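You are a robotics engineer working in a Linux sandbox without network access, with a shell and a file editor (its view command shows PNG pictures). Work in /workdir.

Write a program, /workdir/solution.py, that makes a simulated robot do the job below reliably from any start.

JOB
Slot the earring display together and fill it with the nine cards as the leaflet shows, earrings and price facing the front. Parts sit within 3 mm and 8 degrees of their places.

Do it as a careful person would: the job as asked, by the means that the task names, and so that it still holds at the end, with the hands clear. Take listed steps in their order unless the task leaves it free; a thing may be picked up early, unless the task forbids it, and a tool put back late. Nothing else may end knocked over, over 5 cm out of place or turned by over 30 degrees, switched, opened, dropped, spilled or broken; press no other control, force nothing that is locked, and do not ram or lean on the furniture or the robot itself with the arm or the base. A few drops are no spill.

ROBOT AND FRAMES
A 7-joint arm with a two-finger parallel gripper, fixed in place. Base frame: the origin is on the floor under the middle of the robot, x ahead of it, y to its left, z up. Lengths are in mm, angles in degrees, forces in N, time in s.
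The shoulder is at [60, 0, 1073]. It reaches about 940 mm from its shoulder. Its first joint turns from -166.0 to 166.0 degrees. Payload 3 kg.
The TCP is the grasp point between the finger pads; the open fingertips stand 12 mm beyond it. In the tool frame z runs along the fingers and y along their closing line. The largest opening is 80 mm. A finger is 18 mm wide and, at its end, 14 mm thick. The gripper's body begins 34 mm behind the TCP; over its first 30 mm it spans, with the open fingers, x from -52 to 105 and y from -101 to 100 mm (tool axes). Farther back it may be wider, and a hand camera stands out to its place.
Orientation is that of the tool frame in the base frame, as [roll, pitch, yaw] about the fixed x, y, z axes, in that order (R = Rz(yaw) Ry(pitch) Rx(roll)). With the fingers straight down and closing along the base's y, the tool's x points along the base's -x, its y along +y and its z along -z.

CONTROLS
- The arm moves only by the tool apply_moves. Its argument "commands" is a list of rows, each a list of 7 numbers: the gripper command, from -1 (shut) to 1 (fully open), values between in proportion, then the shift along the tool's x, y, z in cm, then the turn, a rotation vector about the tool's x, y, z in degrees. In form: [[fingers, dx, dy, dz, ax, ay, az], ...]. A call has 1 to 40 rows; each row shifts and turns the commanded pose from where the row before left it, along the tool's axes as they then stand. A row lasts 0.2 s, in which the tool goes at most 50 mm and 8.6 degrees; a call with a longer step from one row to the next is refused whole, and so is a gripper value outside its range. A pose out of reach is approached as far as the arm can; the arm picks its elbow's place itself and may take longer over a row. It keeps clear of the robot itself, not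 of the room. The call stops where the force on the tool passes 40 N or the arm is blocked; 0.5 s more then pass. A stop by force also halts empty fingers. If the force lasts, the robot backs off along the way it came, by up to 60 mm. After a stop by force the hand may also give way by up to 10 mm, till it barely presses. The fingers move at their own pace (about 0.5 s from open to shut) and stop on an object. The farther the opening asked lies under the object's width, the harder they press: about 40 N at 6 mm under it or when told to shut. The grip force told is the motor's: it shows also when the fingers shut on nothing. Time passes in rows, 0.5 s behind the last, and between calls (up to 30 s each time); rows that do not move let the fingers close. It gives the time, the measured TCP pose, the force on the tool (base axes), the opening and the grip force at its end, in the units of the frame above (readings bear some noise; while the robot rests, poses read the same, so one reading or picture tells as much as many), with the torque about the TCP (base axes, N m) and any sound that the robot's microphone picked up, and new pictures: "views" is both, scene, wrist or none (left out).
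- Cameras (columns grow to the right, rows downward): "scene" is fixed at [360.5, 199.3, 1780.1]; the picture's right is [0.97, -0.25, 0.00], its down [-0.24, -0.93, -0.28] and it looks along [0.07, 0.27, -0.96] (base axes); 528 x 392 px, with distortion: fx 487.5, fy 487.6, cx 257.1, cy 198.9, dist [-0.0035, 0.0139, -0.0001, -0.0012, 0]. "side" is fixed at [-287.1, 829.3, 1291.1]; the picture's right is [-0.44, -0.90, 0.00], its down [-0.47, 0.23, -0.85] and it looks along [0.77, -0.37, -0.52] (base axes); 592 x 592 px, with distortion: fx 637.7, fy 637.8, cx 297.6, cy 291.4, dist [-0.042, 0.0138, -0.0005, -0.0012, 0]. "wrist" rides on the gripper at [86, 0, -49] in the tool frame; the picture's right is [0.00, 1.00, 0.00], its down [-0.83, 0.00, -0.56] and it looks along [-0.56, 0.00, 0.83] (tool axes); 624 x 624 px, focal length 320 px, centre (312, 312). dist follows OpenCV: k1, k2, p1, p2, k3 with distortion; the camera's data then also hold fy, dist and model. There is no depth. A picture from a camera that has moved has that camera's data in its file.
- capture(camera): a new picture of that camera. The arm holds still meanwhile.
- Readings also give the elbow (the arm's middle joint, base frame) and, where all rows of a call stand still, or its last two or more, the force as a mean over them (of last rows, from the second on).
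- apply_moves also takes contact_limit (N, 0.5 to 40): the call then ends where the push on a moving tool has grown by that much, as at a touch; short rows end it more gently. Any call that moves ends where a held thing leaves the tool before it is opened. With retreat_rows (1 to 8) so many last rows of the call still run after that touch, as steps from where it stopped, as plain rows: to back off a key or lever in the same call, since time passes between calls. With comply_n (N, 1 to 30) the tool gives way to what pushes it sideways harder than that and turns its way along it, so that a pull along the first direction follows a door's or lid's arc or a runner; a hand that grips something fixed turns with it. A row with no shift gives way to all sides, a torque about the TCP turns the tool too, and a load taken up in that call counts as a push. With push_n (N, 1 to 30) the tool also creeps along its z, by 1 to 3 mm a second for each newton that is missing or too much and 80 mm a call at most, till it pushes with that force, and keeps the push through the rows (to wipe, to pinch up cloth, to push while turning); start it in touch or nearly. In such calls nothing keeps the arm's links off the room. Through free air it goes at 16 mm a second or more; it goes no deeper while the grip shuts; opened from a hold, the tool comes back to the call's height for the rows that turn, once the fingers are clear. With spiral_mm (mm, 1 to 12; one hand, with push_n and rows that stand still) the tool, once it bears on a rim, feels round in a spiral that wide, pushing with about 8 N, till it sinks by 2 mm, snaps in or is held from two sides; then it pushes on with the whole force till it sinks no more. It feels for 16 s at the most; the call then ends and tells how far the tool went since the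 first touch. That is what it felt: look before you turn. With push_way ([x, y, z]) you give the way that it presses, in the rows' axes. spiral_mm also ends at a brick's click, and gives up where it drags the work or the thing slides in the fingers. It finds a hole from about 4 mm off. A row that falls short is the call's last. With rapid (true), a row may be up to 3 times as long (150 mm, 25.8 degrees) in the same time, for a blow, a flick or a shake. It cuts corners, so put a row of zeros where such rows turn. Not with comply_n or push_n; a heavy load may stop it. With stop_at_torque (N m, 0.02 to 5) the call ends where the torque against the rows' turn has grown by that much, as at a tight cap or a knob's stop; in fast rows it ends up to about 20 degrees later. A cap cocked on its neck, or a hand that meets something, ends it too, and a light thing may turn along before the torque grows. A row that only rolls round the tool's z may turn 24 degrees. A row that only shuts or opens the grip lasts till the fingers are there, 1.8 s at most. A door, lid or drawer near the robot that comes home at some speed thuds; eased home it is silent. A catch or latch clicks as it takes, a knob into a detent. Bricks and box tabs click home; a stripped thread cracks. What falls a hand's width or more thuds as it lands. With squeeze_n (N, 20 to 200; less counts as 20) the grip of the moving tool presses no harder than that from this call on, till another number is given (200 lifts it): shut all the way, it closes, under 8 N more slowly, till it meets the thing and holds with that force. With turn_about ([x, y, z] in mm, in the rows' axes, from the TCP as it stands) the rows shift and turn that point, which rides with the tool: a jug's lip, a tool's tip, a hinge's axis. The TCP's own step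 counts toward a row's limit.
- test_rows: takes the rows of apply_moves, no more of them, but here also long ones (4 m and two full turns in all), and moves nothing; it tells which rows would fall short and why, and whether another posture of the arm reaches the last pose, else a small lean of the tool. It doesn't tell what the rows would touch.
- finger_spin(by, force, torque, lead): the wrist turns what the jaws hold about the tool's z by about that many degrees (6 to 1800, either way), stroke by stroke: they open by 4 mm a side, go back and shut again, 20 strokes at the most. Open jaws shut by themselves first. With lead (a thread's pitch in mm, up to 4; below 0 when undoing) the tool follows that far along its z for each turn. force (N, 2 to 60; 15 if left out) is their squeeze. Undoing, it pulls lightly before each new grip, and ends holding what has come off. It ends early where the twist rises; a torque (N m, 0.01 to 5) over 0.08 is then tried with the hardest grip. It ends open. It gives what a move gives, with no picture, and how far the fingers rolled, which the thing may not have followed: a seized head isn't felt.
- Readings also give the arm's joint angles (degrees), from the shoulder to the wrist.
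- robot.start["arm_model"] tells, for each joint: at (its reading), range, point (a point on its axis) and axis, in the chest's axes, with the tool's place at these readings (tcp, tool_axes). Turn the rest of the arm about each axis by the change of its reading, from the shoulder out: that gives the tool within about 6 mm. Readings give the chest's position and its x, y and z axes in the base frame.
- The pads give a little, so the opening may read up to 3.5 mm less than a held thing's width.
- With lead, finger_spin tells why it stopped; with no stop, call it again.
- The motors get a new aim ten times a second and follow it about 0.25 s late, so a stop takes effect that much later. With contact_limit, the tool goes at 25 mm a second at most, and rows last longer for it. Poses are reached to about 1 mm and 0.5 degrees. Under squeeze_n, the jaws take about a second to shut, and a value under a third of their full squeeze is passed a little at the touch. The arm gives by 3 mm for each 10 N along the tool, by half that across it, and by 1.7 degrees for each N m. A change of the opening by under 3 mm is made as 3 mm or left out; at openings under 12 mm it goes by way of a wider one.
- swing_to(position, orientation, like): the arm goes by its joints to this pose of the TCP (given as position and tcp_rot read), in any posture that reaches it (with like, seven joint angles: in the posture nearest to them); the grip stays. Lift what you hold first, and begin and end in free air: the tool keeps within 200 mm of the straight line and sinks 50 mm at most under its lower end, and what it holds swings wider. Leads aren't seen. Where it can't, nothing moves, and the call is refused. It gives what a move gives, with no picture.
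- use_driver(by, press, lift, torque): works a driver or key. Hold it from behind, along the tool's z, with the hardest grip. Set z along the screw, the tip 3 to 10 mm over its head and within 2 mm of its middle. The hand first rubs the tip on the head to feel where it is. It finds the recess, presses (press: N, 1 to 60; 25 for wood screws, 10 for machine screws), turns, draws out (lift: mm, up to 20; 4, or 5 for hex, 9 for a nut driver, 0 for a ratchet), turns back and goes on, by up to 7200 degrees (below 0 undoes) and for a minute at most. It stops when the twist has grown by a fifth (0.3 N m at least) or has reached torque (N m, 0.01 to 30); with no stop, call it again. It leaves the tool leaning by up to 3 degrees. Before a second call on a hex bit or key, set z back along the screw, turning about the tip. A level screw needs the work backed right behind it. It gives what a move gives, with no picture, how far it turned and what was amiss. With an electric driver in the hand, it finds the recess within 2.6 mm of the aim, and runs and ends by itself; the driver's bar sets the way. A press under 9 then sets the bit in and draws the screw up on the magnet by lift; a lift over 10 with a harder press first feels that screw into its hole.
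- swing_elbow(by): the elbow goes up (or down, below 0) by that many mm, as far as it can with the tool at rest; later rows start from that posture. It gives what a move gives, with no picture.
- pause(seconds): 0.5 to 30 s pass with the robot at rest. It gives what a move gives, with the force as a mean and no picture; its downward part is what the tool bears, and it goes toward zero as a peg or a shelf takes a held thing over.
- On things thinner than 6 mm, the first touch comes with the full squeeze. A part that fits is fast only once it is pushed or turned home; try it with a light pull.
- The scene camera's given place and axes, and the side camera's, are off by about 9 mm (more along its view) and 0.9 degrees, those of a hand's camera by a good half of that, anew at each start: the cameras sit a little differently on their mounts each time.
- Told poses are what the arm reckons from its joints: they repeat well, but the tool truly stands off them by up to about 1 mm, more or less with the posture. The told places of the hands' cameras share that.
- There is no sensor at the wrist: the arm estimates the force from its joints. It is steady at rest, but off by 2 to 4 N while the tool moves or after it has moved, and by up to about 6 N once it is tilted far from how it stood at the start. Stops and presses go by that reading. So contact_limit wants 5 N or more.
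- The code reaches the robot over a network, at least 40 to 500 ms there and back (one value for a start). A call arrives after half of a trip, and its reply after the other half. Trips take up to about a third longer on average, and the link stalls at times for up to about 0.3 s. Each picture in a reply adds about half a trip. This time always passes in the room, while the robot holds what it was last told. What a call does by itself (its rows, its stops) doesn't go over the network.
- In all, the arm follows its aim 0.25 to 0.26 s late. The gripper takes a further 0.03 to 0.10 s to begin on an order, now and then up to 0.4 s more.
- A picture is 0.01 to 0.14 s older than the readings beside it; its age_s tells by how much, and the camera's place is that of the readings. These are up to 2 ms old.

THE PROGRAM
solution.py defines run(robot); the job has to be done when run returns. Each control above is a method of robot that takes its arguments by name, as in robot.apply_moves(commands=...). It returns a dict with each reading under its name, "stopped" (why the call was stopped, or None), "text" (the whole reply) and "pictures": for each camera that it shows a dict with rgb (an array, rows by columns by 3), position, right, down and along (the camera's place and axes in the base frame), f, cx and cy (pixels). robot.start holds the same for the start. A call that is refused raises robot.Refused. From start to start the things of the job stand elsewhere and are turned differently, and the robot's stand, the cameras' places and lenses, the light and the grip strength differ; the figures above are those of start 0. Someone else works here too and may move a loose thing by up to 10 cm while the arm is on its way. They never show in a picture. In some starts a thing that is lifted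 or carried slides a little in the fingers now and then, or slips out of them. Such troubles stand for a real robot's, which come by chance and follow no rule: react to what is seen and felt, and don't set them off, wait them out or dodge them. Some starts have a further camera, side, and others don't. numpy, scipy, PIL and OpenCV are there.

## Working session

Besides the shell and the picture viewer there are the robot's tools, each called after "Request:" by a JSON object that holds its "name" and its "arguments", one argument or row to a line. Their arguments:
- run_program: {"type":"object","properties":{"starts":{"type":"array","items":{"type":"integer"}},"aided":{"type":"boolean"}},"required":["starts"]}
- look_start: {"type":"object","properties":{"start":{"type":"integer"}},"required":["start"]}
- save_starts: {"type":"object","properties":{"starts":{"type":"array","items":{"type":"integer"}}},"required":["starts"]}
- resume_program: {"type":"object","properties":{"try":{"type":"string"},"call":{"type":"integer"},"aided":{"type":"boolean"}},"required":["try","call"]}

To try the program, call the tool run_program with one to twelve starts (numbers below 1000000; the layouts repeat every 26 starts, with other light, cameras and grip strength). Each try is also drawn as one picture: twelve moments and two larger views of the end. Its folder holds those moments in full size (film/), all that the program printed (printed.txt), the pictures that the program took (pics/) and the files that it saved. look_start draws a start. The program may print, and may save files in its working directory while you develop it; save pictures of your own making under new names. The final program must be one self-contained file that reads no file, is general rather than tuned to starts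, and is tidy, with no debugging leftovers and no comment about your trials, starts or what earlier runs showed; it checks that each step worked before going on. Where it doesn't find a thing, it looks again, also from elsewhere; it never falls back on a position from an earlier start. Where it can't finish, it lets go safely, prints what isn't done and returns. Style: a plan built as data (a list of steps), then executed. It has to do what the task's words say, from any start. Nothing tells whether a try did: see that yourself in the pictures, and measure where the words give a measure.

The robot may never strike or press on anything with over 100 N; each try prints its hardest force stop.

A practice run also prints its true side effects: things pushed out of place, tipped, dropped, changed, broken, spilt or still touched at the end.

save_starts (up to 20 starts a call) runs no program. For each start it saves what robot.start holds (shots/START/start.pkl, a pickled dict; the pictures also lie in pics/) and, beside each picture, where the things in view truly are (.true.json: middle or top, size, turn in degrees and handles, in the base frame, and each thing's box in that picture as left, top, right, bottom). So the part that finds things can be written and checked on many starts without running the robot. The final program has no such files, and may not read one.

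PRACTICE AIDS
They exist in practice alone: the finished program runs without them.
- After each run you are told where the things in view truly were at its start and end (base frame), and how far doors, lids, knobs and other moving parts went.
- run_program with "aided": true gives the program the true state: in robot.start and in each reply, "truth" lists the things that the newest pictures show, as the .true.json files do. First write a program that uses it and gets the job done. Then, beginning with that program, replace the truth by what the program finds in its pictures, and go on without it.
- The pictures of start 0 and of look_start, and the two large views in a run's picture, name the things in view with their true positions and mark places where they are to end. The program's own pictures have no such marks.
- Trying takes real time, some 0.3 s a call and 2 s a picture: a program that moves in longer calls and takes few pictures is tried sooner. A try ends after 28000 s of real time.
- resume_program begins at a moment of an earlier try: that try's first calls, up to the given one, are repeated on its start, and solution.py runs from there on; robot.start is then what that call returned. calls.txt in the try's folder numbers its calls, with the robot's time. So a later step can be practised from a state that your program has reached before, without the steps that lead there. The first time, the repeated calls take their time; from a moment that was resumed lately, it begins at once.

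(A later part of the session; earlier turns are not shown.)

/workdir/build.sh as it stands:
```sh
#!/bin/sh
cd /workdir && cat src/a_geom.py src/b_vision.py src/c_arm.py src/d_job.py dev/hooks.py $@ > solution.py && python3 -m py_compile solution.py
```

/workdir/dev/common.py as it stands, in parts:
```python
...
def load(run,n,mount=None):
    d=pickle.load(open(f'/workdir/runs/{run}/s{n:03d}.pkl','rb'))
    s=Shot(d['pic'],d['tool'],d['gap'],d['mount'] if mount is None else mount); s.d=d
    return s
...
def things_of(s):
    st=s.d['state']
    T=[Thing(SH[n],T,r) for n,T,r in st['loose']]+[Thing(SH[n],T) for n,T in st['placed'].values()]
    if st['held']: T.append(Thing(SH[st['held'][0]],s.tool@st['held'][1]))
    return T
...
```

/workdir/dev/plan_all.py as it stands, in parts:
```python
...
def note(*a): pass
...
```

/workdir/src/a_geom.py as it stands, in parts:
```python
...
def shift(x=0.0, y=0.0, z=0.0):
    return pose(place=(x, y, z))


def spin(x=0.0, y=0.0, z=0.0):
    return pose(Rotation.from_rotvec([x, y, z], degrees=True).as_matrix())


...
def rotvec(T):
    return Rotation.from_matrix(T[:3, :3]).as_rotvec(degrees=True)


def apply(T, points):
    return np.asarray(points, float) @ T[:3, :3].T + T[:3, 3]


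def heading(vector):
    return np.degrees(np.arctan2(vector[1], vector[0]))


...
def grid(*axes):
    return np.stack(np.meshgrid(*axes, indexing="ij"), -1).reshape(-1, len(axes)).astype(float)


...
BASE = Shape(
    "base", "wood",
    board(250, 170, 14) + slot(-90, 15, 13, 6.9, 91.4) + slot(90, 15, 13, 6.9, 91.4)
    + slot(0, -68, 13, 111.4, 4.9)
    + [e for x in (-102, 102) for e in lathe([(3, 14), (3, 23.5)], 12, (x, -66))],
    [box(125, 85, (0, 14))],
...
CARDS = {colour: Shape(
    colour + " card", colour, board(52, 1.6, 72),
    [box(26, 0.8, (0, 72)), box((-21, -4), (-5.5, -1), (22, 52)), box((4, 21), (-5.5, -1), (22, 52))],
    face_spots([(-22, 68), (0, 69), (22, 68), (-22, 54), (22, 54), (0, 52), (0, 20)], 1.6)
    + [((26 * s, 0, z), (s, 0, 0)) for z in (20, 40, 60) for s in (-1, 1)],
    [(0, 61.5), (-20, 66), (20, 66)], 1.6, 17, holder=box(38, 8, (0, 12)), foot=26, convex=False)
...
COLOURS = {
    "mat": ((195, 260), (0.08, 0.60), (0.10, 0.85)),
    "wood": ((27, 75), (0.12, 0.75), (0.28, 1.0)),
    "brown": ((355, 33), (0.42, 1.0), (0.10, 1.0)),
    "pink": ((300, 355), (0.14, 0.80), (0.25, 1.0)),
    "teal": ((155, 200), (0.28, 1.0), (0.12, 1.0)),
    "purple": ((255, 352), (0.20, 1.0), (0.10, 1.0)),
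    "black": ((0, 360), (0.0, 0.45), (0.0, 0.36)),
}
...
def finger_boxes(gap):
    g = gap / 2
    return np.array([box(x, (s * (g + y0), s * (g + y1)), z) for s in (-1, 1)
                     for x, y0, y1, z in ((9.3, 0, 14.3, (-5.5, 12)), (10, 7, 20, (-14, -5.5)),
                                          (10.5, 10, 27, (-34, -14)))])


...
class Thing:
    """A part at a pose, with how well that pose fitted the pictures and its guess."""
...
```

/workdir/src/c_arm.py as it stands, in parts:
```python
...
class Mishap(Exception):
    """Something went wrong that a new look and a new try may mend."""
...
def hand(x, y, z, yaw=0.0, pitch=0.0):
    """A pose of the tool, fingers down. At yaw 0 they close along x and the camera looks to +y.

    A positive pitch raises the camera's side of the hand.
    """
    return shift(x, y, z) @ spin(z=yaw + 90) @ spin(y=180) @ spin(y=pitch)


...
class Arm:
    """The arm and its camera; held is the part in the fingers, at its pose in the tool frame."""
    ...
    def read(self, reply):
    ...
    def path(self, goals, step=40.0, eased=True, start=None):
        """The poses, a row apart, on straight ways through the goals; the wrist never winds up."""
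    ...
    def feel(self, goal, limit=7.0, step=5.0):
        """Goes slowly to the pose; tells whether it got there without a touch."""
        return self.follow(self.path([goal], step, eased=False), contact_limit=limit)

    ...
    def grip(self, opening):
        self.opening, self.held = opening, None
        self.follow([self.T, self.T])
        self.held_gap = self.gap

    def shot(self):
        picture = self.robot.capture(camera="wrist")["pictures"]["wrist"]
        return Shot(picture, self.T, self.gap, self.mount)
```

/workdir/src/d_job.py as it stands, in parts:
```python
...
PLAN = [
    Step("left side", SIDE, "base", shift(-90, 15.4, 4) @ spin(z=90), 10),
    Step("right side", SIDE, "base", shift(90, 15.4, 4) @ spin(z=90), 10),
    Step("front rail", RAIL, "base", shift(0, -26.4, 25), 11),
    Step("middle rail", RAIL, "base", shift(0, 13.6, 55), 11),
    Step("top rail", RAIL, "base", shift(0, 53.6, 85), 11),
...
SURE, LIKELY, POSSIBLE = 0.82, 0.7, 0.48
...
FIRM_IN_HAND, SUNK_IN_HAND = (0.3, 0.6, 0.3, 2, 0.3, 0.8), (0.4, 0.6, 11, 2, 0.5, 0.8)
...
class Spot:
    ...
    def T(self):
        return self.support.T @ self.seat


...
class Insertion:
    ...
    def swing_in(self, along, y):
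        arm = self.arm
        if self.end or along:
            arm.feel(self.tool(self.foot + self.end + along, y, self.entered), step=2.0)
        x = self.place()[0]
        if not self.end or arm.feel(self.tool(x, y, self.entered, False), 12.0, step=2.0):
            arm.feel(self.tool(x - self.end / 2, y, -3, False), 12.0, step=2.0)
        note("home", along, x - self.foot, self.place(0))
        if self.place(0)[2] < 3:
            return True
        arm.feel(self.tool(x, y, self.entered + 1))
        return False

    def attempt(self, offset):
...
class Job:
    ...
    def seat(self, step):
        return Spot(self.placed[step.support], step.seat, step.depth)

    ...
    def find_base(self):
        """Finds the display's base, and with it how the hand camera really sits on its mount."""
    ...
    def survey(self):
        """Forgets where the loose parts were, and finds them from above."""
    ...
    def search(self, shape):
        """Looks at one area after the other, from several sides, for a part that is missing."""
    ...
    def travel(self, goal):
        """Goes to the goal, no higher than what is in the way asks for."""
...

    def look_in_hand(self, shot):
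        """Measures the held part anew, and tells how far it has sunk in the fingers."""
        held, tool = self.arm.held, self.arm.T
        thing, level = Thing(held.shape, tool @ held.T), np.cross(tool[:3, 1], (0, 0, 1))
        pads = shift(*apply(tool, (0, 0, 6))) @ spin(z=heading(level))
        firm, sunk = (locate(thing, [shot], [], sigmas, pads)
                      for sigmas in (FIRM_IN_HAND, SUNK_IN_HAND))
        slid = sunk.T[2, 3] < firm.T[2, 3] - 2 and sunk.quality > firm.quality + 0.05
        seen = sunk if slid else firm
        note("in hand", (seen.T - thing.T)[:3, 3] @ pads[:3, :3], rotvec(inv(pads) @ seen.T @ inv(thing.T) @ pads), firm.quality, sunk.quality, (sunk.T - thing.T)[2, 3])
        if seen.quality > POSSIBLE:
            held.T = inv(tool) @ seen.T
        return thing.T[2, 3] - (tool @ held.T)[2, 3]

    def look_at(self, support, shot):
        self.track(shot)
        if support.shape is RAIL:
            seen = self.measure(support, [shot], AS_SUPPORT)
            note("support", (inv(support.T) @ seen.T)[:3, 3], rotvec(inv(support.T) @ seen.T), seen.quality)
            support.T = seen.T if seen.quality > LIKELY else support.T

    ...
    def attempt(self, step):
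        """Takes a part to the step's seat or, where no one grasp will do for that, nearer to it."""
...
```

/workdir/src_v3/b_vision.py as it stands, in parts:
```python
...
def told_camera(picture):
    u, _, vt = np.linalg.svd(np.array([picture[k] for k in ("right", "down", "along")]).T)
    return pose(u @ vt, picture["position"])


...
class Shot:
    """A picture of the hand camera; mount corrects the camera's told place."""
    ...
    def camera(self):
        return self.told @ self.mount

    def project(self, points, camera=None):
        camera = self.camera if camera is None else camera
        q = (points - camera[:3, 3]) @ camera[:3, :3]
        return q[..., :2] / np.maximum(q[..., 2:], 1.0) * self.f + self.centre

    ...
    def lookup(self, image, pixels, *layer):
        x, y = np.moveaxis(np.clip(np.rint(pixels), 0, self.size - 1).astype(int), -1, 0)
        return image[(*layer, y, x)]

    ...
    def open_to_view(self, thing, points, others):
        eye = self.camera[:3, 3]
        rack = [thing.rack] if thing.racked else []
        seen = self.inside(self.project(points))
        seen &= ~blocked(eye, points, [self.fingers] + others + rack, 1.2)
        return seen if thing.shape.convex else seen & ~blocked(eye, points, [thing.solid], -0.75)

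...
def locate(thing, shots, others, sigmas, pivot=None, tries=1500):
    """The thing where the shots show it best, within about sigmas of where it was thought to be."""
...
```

View /workdir/v1.png

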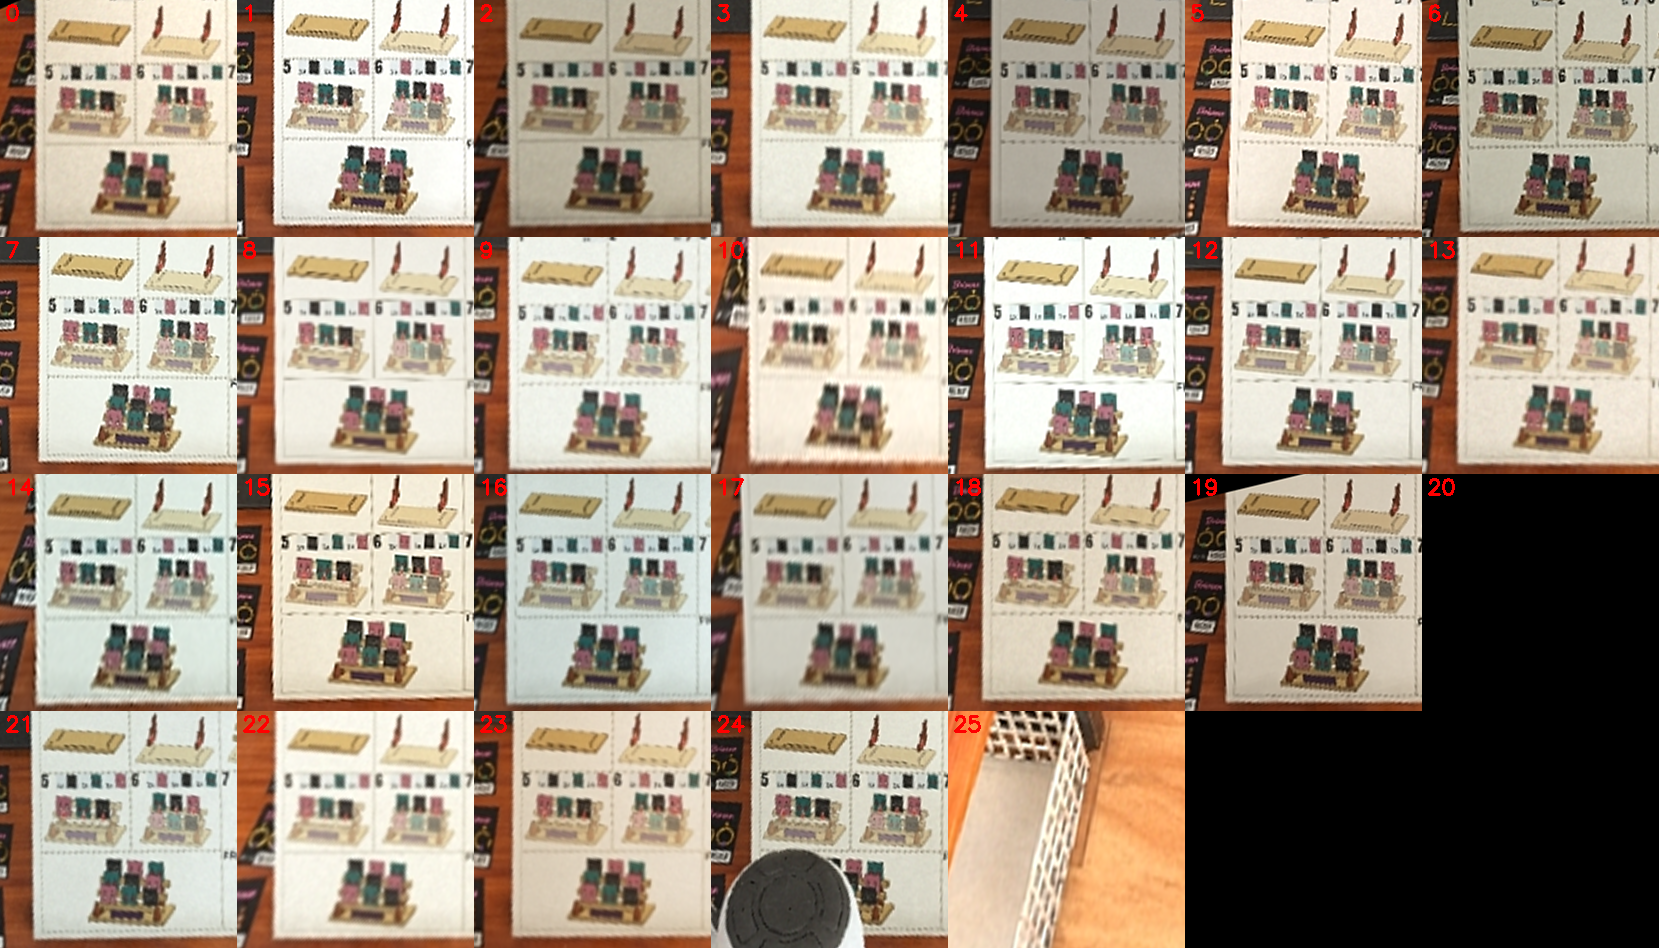

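```bash
cd /workdir && cat dev/col.py; grep -l "slipped" runs/*/printed.txt | tr '\n' ' '; echo; grep -h -i "left the\|leaves\|slipp" runs/*/replies.txt | cut -c1-200 | head -30; head -3 runs/019_start48/calls.txt | cut -c1-300
```

```text
exec(open('/workdir/dev/common.py').read())
from collections import defaultdict
for run in sorted(glob.glob('/workdir/runs/01[389]_*'))+['/workdir/runs/011_start1']:
    H=defaultdict(list); W=[]
    for f in sorted(glob.glob(run+'/s*.pkl'))[7:130:2]:
        d=pickle.load(open(f,'rb'))
        s=Shot.__new__(Shot); p=d['pic']; s.rgb,s.f=p['rgb'],320.; s.centre=np.array([311.5,311.5]); s.size=np.array([624,624]); s.told,s.mount=told_camera(p),d['mount']; s.fingers=(d['tool'],finger_boxes(d['gap'])); s.d=d
        try: T=things_of(s)
        except Exception: continue
        hsv=cv2.cvtColor(cv2.GaussianBlur(s.rgb.astype(np.float32)/255,(0,0),.8),cv2.COLOR_RGB2HSV)
        for t in T:
            if norm(t.middle-s.camera[:3,3])>260: continue
            P=apply(t.T,t.shape.spots[:,0]); sight=s.camera[:3,3]-P
            ok=(sight*(t.shape.spots[:,1]@t.T[:3,:3].T)).sum(1)>.3*norm(sight,axis=1)
            if not ok.any(): continue
            ok&=s.open_to_view(t,P,[o.solid for o in T if o is not t])
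            for v in s.lookup(hsv,s.project(P[ok])):
                c=t.shape.colour; m=180 if c in('pink','purple') else -180 if c in ('brown','wood') else 0
                H[c].append(((v[0]-m)%360+m,v[1]*100,v[2]*100))
    if H: print(run[14:].replace('start',''),*[k[:2]+' '+' '.join('%d:%d'%tuple(np.percentile(np.array(H[k])[:,i],(15,85))) for i in ((1,2) if k=='black' else (0,1)))+' |' for k in ('pink','teal','black','brown','wood') if k in H])
runs/013_start17/printed.txt runs/013_start2/printed.txt runs/017_start29/printed.txt runs/017_start48/printed.txt runs/018_start30/printed.txt runs/019_start35/printed.txt runs/019_start48/printed.txt 
c463 t: 748.7 | position: [719.5, 196.5, 856.8] | tcp_rot: [-174.8, -0.2, -45.2] | wrist_force: [0.6, -0.2, 1.3] | ft_torque: [0.12, 0.04, -0.07] | finger_gap: 0.0 | grasp_force: 22.7 | joint angles: 
c79 t: 148.3 | position: [223.2, 650.0, 800.9] | tcp_rot: [-179.8, -0.4, -46.0] | wrist_force: [-0.9, 0.9, 0.0] | ft_torque: [0.03, -0.05, -0.36] | finger_gap: 0.0 | grasp_force: 25.6 | joint angles: 
c136 t: 249.4 | position: [537.6, 275.1, 831.5] | tcp_rot: [-179.6, 0.5, -145.4] | wrist_force: [-0.3, 2.3, 1.1] | ft_torque: [-0.04, -0.11, -0.35] | finger_gap: 0.0 | grasp_force: 26.1 | joint angles
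c148 t: 278.5 | position: [336.1, 508.4, 833.3] | tcp_rot: [180.0, 0.1, -134.2] | wrist_force: [1.0, -0.2, 1.0] | ft_torque: [0.24, 0.11, -0.13] | finger_gap: 0.0 | grasp_force: 25.9 | joint angles: [
c879 t: 1552.2 | position: [606.8, 458.8, 990.7] | tcp_rot: [-177.7, -5.6, -45.1] | wrist_force: [-1.7, -0.5, 0.7] | ft_torque: [-0.04, -0.43, 0.0] | finger_gap: 0.0 | grasp_force: 27.6 | joint angles
c65 t: 140.2 | position: [809.2, 274.5, 882.8] | tcp_rot: [-178.9, 5.9, -92.0] | wrist_force: [-0.4, -0.2, 0.0] | ft_torque: [0.05, -0.23, 0.07] | finger_gap: 0.0 | grasp_force: 32.7 | joint angles: [
c192 t: 426.7 | position: [329.6, 516.2, 831.1] | tcp_rot: [179.2, 0.4, -134.4] | wrist_force: [-2.1, 0.5, 1.0] | ft_torque: [-0.02, -0.19, -0.18] | finger_gap: 0.0 | grasp_force: 25.2 | joint angles:
c63 t: 143.9 | position: [782.2, 96.8, 951.4] | tcp_rot: [-179.2, 5.1, -41.9] | wrist_force: [-0.6, 0.5, 0.5] | ft_torque: [0.13, -0.09, 0.01] | finger_gap: 0.0 | grasp_force: 32.9 | joint angles: [-1
1 6.2 s apply_moves
2 6.4 s capture
3 8.9 s apply_moves
```

```bash
cd /workdir && cat > dev/slips.py <<'EOF'
import glob,re,pickle,sys,numpy as np
for f in sorted(glob.glob(f'/workdir/runs/{sys.argv[1] if len(sys.argv)>1 else "*"}/replies.txt')):
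    L=open(f).read().split('\n'); d=f[:-12]
    def g(l,k): return eval(re.search(k+r': (\[[^\]]*\]|[-\d.]+)',l).group(1))
    for i,l in enumerate(L):
        if re.search('left the|leaves|slipp',l):
            j=i
            while g(L[j-1],'finger_gap')<=g(L[i-1],'finger_gap')+3 : j-=1
            tray=pickle.load(open(d+'/s010.pkl','rb'))['state']['tray']; B=np.linalg.inv(tray)
            P=lambda l:np.round((B@np.r_[g(l,'position'),1])[:3])
            print(d[14:],'gap',g(L[j],'finger_gap'),'grip at',P(L[j]),'slip at',P(l),'dt %.1f'%(g(l,'t')-g(L[j],'t')),'calls',i-j,'prev dt %.1f'%(g(L[i-1],'t')-g(L[j],'t')))
print(l[-300:])
EOF
python3 dev/slips.py; grep -h -i "left the\|leaves\|slipp" runs/019_start48/replies.txt | cut -c350-900
```

```text
013_start17 gap 0.7 grip at [350.  36.  72.] slip at [350.  35.  97.] dt 1.4 calls 1 prev dt 0.0
013_start2 gap 21.8 grip at [-271.  -45.   16.] slip at [-271.  -45.   41.] dt 1.5 calls 1 prev dt 0.0
013_start2 gap 23.8 grip at [283. -94.  17.] slip at [216. -89.  72.] dt 2.8 calls 2 prev dt 1.4
013_start2 gap 23.8 grip at [259. -92.  18.] slip at [-91. -65.  74.] dt 4.6 calls 2 prev dt 1.5
017_start29 gap 0.8 grip at [350.  86.  71.] slip at [135.  41. 231.] dt 5.8 calls 2 prev dt 1.6
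017_start48 gap 5.9 grip at [-245.   95.   74.] slip at [-246.   95.  124.] dt 11.3 calls 6 prev dt 9.7
019_start35 gap 24.1 grip at [ 276. -128.   18.] slip at [-102.  -65.   72.] dt 7.5 calls 2 prev dt 1.8
019_start48 gap 5.9 grip at [-246.   95.   74.] slip at [-68.  69. 193.] dt 5.3 calls 2 prev dt 1.5

ion: [0.0, 0.1, 1073.2] | chest axes: [[1.0, -0.0001, 0.0], [0.0001, 1.0, -0.0001], [0.0, 0.0001, 1.0]] | heard: thud | stopped in row 11: the held thing left the tool; the commanded pose is now the measured one
```

```bash
cd /workdir && cat > dev/col2.py <<'EOF'
exec(open('/workdir/dev/common.py').read())
from collections import defaultdict
out={}; seen=set()
for run in sorted(glob.glob('/workdir/runs/01[1389]_*'),reverse=True):
    st=run.split('start')[1]
    if st in seen: continue
    seen.add(st)
    H=defaultdict(list)
    for f in sorted(glob.glob(run+'/s*.pkl'))[7:130:2]:
        d=pickle.load(open(f,'rb'))
        s=Shot.__new__(Shot); p=d['pic']; s.rgb,s.f=p['rgb'],320.; s.centre=np.array([311.5,311.5]); s.size=np.array([624,624]); s.told,s.mount=told_camera(p),d['mount']; s.fingers=(d['tool'],finger_boxes(d['gap'])); s.d=d
        try: T=things_of(s)
        except Exception: continue
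        im=cv2.GaussianBlur(s.rgb.astype(np.float32),(0,0),.8)
        for t in T:
            if norm(t.middle-s.camera[:3,3])>330: continue
            P=apply(t.T,t.shape.spots[:,0]); sight=s.camera[:3,3]-P
            ok=(sight*(t.shape.spots[:,1]@t.T[:3,:3].T)).sum(1)>.3*norm(sight,axis=1)
            if not ok.any(): continue
            ok&=s.open_to_view(t,P,[o.solid for o in T if o is not t])
            H[t.shape.name]+=list(s.lookup(im,s.project(P[ok])))
    r=run[14:]; d8=load(r,8); tray=d8.d['state']['tray']; ref=[]; mat=[]
    for n in range(1,7):
        s=load(r,n,d8.mount); P=apply(tray,grid([-115,-70,-40,0,40,70,115],[-45,-20,20,50,75],[14])); ok=s.open_to_view(Thing(BASE,tray),P,[])
        ref+=list(s.lookup(s.soft,s.project(P[ok])))
        P=apply(tray,grid([-145,-135,135,145],[-100,-50,0,50],[0])); ok=s.open_to_view(Thing(BASE,tray),P,[Thing(BASE,tray).solid]); mat+=list(s.lookup(s.soft,s.project(P[ok])))
    H['ref']=ref; H['mat']=mat
    out[st]={k:np.array(v) for k,v in H.items()}
pickle.dump(out,open('/workdir/dev/colours.pkl','wb'))
for st,H in out.items(): print(st,np.median(H['ref'],0).round(),np.median(H['mat'],0).round(),*[k[:2]+str(np.median(H[k],0).round()) for k in ('pink card','teal card','black card','side','plaque') if k in H and len(H[k])])
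EOF
python3 dev/col2.py
```

```text
48 [201. 167. 109.] [72. 75. 80.] pi[197. 117. 130.] te[ 48. 121. 115.] bl[39. 36. 33.] si[101.  49.  21.] pl[115.  70. 121.]
36 [229. 197. 125.] [90. 92. 93.] pi[180. 112.  91.] te[ 57. 134. 120.] bl[46. 41. 35.] si[102.  53.  23.] pl[133.  80. 126.]
35 [225. 188. 126.] [83. 86. 90.] pi[205. 125. 139.] te[ 51. 131. 126.] bl[46. 43. 40.] si[111.  58.  27.] pl[118.  73. 123.]
34 [192. 168. 117.] [75. 77. 85.] pi[153.  96. 109.] te[ 48. 110. 109.] bl[40. 36. 34.] si[101.  48.  22.] pl[100.  63. 109.]
33 [225. 200. 139.] [ 87.  91. 103.] pi[189. 118. 129.] te[ 57. 126. 123.] bl[47. 42. 38.] si[108.  53.  24.] pl[121.  77. 133.]
32 [215. 189. 131.] [74. 80. 91.] pi[177. 112. 124.] te[ 50. 117. 114.] bl[41. 38. 35.] si[96. 48. 22.] pl[107.  69. 117.]
31 [210. 189. 136.] [75. 81. 93.] pi[182. 125. 144.] te[ 52. 130. 133.] bl[47. 49. 49.] si[111.  60.  31.] pl[104.  71. 121.]
29 [214. 178. 119.] [76. 77. 84.] pi[170. 103. 110.] te[ 55. 118. 112.] bl[48. 44. 40.] si[113.  54.  24.] pl[108.  68. 112.]
43 [251. 215. 148.] [100. 103. 112.] pi[227. 147. 163.] te[ 67. 149. 146.] bl[59. 54. 51.] si[111.  60.  29.] pl[134.  84. 142.]
30 [231. 186. 123.] [88. 85. 93.] pi[192. 116. 116.] te[ 62. 130. 121.] bl[52. 44. 40.] si[115.  54.  24.] pl[119.  72. 109.]
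3 [247. 207. 139.] [ 91.  93. 101.] si[140.  74.  37.]
22 [245. 214. 149.] [104. 106. 116.] pi[230. 144. 160.] te[ 62. 149. 143.] bl[51. 45. 42.] si[130.  68.  35.] pl[135.  84. 141.]
2 [226. 212. 152.] [ 86.  97. 113.] pi[206. 140. 164.] te[ 58. 150. 151.] bl[51. 52. 52.] si[110.  63.  32.] pl[121.  84. 143.]
17 [242. 216. 151.] [ 95. 104. 119.] pi[204. 134. 150.] te[ 56. 144. 143.] bl[50. 49. 47.] si[117.  66.  32.] pl[119.  77. 128.]
11 [200. 170. 118.] [67. 70. 81.] pi[188. 126. 142.] te[ 55. 136. 136.] bl[52. 50. 49.] si[130.  68.  32.] pl[ 98.  64. 106.]
10 [222. 193. 136.] [82. 86. 98.] pi[199. 125. 148.] te[ 48. 125. 128.] bl[42. 41. 41.] si[98. 52. 26.] pl[115.  74. 127.]
1 [230. 206. 150.] [ 94. 100. 118.] pi[214. 148. 167.] te[ 69. 168. 174.] bl[66. 61. 55.] si[132.  70.  35.] pl[134.  86. 147.]
```

```bash
cd /workdir && python3 - <<'EOF'
import re
p='src/a_geom.py'; s=open(p).read()
s=s.replace('"pink": ((300, 355), (0.14, 0.80), (0.25, 1.0))','"pink": ((305, 14), (0.14, 0.62), (0.28, 1.0))')
s=s.replace('"teal": ((155, 200), (0.28, 1.0), (0.12, 1.0))','"teal": ((135, 200), (0.26, 1.0), (0.15, 1.0))')
s=s.replace('"black": ((0, 360), (0.0, 0.45), (0.0, 0.36))','"black": ((0, 360), (0.0, 0.50), (0.0, 0.36))')
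open(p,'w').write(s)
EOF
cat > dev/col3.py <<'EOF'
exec(open('/workdir/dev/common.py').read())
out=pickle.load(open('/workdir/dev/colours.pkl','rb'))
def inmask(px,c):
    h,s,v=cv2.cvtColor(np.float32(px[None]/255),cv2.COLOR_RGB2HSV)[0].T
    (h0,h1),(s0,s1),(v0,v1)=COLOURS[c]
    return (((h>=h0)&(h<=h1)) if h0<h1 else ((h>=h0)|(h<=h1)))&(s>=s0)&(s<=s1)&(v>=v0)&(v<=v1+.01)
print(' '*12,*['%9s'%c for c in COLOURS])
for k in ('pink card','teal card','black card','side','cone','plaque','rail','ref','mat'):
    print('%12s'%k,*['%4.2f-%4.2f'%(min(v),max(v)) for c in COLOURS for v in [[inmask(H[k],c).mean() for H in out.values() if k in H and len(H[k])>40]]])
EOF
python3 dev/col3.py
```

```text
                   mat      wood     brown      pink      teal    purple     black
   pink card 0.00-0.02 0.00-0.36 0.01-0.32 0.45-1.00 0.00-0.00 0.00-0.96 0.00-0.09
   teal card 0.00-0.05 0.00-0.12 0.00-0.07 0.00-0.03 0.67-0.98 0.00-0.01 0.02-0.24
  black card 0.00-0.22 0.02-0.20 0.01-0.28 0.00-0.05 0.00-0.01 0.00-0.03 0.60-0.95
        side 0.00-0.00 0.00-0.13 0.88-1.00 0.00-0.01 0.00-0.00 0.00-0.00 0.00-0.02
        cone 0.00-0.00 0.00-0.25 0.73-1.00 0.00-0.00 0.00-0.00 0.00-0.00 0.00-0.00
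      plaque 0.00-0.00 0.00-0.04 0.00-0.05 0.01-0.40 0.00-0.01 0.86-1.00 0.00-0.11
        rail 0.00-0.04 0.94-1.00 0.01-0.20 0.00-0.00 0.00-0.01 0.00-0.00 0.00-0.03
         ref 0.00-0.00 1.00-1.00 0.00-0.01 0.00-0.00 0.00-0.00 0.00-0.00 0.00-0.00
         mat 0.11-1.00 0.00-0.00 0.00-0.00 0.00-0.00 0.00-0.00 0.00-0.00 0.23-0.78
```

```bash
cd /workdir && cp -r src src_v4 && python3 - <<'EOF'
p='src/d_job.py'; s=open(p).read()
old=s[s.index('    def look_in_hand'):s.index('    def look_at')]
new='''    def look_in_hand(self, shot):
        """Measures the held part anew, and tells how far it has sunk in the fingers.

        A card shows only edge on here, so how low it hangs is left to be felt.
        """
        held, tool = self.arm.held, self.arm.T
        thing, level = Thing(held.shape, tool @ held.T), np.cross(tool[:3, 1], (0, 0, 1))
        pads = shift(*apply(tool, (0, 0, 6))) @ spin(z=heading(level))
        seen = locate(thing, [shot], [], FIRM_IN_HAND, pads)
        if held.shape not in CARDS.values():
            sunk = locate(thing, [shot], [], SUNK_IN_HAND, pads)
            if sunk.T[2, 3] < seen.T[2, 3] - 2 and sunk.quality > seen.quality + 0.05:
                seen = sunk
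        note("in hand", (seen.T - thing.T)[:3, 3] @ pads[:3, :3], rotvec(inv(pads) @ seen.T @ inv(thing.T) @ pads), seen.quality, seen.quality)
        if seen.quality > POSSIBLE:
            held.T = inv(tool) @ seen.T
        return thing.T[2, 3] - (tool @ held.T)[2, 3]

'''
s=s.replace(old,new)
s=s.replace('arm.feel(self.tool(x - self.end / 2, y, -3, False), 12.0, step=2.0)','arm.feel(self.tool(x - self.end / 2, y, -5, False), 12.0, step=2.0)')
open(p,'w').write(s)
EOF
cat > dev/chk.py <<'EOF'
exec(open('/workdir/dev/common.py').read())
rows=[]
for run in sorted(glob.glob('/workdir/runs/019_*')):
    d=pickle.load(open(sorted(glob.glob(run+'/s*.pkl'))[-1],'rb')); P=d['state']['placed']
    for k,(n,T) in P.items():
        if 'card' in k:
            rail=P[k.split('the ')[1].replace('row','rail')][1]; o=inv(rail)@T; o[0,3]-=70*round(o[0,3]/70); o[2,3]-=10
            rows.append(np.r_[o[:3,3],apply(o,(0,0,10))-(0,0,10),rotvec(o)])
rows=np.array(rows); print(len(rows)); print(np.percentile(rows,(0,10,50,90,100),axis=0))
EOF
python3 dev/chk.py; grep -n "true\|middle" runs/019_start29/printed.txt | head -3; ls runs/019_start29/ | grep -v pkl
```

```text
45
[[-2.41 -0.46 -1.66 -2.41 -1.25 -1.7  -4.83 -0.18 -0.55]
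 [-1.26 -0.22 -1.33 -1.25 -0.9  -1.36  4.09 -0.14 -0.34]
 [-0.28  0.33 -0.98 -0.28 -0.47 -1.02  4.74 -0.   -0.13]
 [ 0.67  0.76 -0.48  0.67 -0.07 -0.52  5.12  0.11  0.12]
 [ 1.34  0.98  0.06  1.35  0.53  0.01  5.52  0.31  0.21]]
calls.txt
film
film.png
log.txt
pics
printed.txt
replies.txt
solution.py
```

```bash
cd /workdir && ls -t dev | head -30 | tr '\n' ' '; grep -n "==" runs/019_start29/log.txt | head -20; grep -c . runs/019_start29/calls.txt; grep -n capture runs/019_start29/calls.txt | sed -n '50,56p'; grep -n "" runs/019_start29/log.txt | sed -n '100,125p' | cut -c1-150
```

```text
chk.py col3.py colours.pkl col2.py slips.py leaf2.py leaf.py col.py sl2.py t10.py z1.py miss.py plan_all.py hooks.py t9.py t8.py t7.py t6.py slides.py t5.py p22.py x1.py c10.py c9.py t4.py t3.py t2.py r2.py c8.py r1.py 20:[s8 c18] == left side
32:[s15 c43] == right side
56:[s26 c121] == front rail
68:[s33 c145] == middle rail
80:[s40 c178] == top rail
92:[s47 c206] == left cone
104:[s54 c234] == right cone
116:[s61 c258] == plaque
129:[s69 c288] == pink card of the front row
142:[s76 c315] == teal card of the front row
155:[s83 c346] == black card of the front row
168:[s90 c373] == pink card of the middle row
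181:[s97 c404] == teal card of the middle row
194:[s104 c435] == black card of the middle row
207:[s111 c464] == pink card of the top row
220:[s118 c490] == teal card of the top row
233:[s125 c516] == black card of the top row
566
215:215 415.4 s capture
217:217 421.3 s capture
229:229 436.9 s capture
231:231 439.7 s capture
233:233 441.8 s capture
235:235 448.4 s capture
237:237 450.9 s capture
100:[s51 c227] home 0 -1.03 (-1.0 0.5 -0.9)
101:[s52 c230] track (-0.2 -0.0 -0.2) (-0.1 -0.0 -0.0) 0.99
102:[s54 c234] look (-101.7 -66.2 13.6) (0.1 0.1 0.0) 0.91
103:[s54 c234] check 0.57 0.15 0.91
104:[s54 c234] == right cone
105:[s54 c234] grasp (-0.3 -1.0 21.9) 10.24
106:[s56 c238] look (178.8 -49.0 -0.1) (0.4 -0.2 -1.1) 1.00
107:[s56 c243] grip 23.80 (1.1 -0.2 1.0)
108:[s57 c245] in hand (0.1 0.3 -0.3) (-0.3 0.0 -0.0) 0.92 0.96 -0.70
109:[s58 c247] in hand (0.3 0.6 -0.1) (0.2 -0.0 -0.0) 0.99 1.00 -0.02
110:[s58 c247] track (0.1 -0.6 -0.3) (-0.1 -0.1 -0.0) 1.00
111:[s58 c250] in (0.0 0.0) (-0.0 0.3 3.1)
112:[s58 c251] home 0 -0.02 (0.1 1.3 -0.4)
113:[s59 c254] track (0.1 0.0 0.1) (-0.0 -0.1 0.0) 0.99
114:[s61 c258] look (101.7 -66.4 14.1) (-0.3 0.1 0.0) 0.90
115:[s61 c258] check 0.48 0.34 0.90
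116:[s61 c258] == plaque
117:[s61 c258] grasp (0.0 -0.0 40.0) 0.23
118:[s63 c262] look (275.3 -55.4 -0.0) (0.6 0.0 0.1) 1.00
119:[s63 c269] grip 2.70 (0.4 0.5 0.0)
120:[s64 c271] in hand (-0.3 0.5 -0.1) (-0.3 0.1 0.1) 1.00 1.00 -0.24
121:[s65 c273] in hand (0.2 0.4 0.3) (-0.0 0.0 -0.0) 0.97 0.98 0.92
122:[s65 c273] track (-0.5 0.1 -0.1) (0.0 0.0 0.0) 1.00
123:[s65 c276] in (0.0 0.0) (-0.1 0.1 3.6)
124:[s65 c279] home 0 0.47 (0.6 0.2 0.2)
125:[s66 c282] track (0.6 0.2 0.1) (0.1 -0.0 0.0) 0.99
```

```bash
cd /workdir && cat > dev/x_drop.py <<'EOF'

# ======== induced drops (practice only)
import os as _os
_rng=np.random.default_rng(int.from_bytes(_os.urandom(4),'little'))
_DROP={}          # step name -> fraction of the carry
_now=[None]
_put=Job.put
def _drop_put(self,spot):
    name=_now[0]
    if name in _DROP and norm(spot.T[:3,3]-self.seat(next(s for s in PLAN if s.name==name)).T[:3,3])<1:
        u=_DROP.pop(name); arm=self.arm; follow=Arm.follow
        def dropping(a,path,**o):
            Arm.follow=follow
            k=int(np.clip(round(u*(len(path)-1)),1,len(path)-1)); path=list(path[:k+3]); path+=[path[-1]]*2
            steps=[inv(x)@y for x,y in zip(path,path[1:])]
            rows=[[(0 if i<k-1 else a.held.shape.width+10)/40-1,*map(float,s[:3,3]/10),*map(float,rotvec(s))] for i,s in enumerate(steps)]
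            held,a.held=a.held,None
            for f in range(0,len(rows),40): a.read(a.robot.apply_moves(commands=rows[f:f+40]))
            note('DROP',name,u,apply(inv(self.tray),(path[k]@held.T)[:3,3]))
            a.grip(0)
            raise Mishap(f"the {held.shape.name} slipped out of the fingers")
        Arm.follow=dropping
    return _put(self,spot)
Job.put=_drop_put
_attempt=Job.attempt
def _named(self,step):
    _now[0]=step.name; return _attempt(self,step)
Job.attempt=_named
EOF
cat > dev/x_stats.py <<'EOF'

def run(robot):
    job=Job(robot); job.find_base(); job.survey(); arm=job.arm
    kind=_rng.choice(['cards','cards','cards','rails','sides'])
    if kind=='cards': idx=[7]*(_rng.random()<.3)+list(8+_rng.choice(9,5,replace=False)); last=16
    if kind=='rails': idx=list(2+_rng.choice(3,2,replace=False))+[5,6,7]; last=7
    if kind=='sides': idx=[[0,1],[1]][_rng.integers(2)]+[7]; last=7
    for i in idx: _DROP[PLAN[i].name]=_rng.uniform(0.1,1)
    for i,step in enumerate(PLAN[:max(idx)+1]):
        if kind=='sides' and 2<=i<7 or kind=='cards' and i in (5,6): continue
        note('==',step.name)
        try: job.attempt(step)
        except Mishap as why:
            note('MISHAP',why)
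            if arm.held: break
            p=apply(inv(job.tray),arm.T[:3,3]); arm.opening=40
            try:
                job.travel(job.tray@hand(p[0],p[1]-60,200,0,15)); arm.shot(); note('PHOTO',step.name,p)
            except Mishap as why: note('MISHAP',why)
EOF
./build.sh dev/x_drop.py dev/x_stats.py && echo ok
```

```text
ok
```

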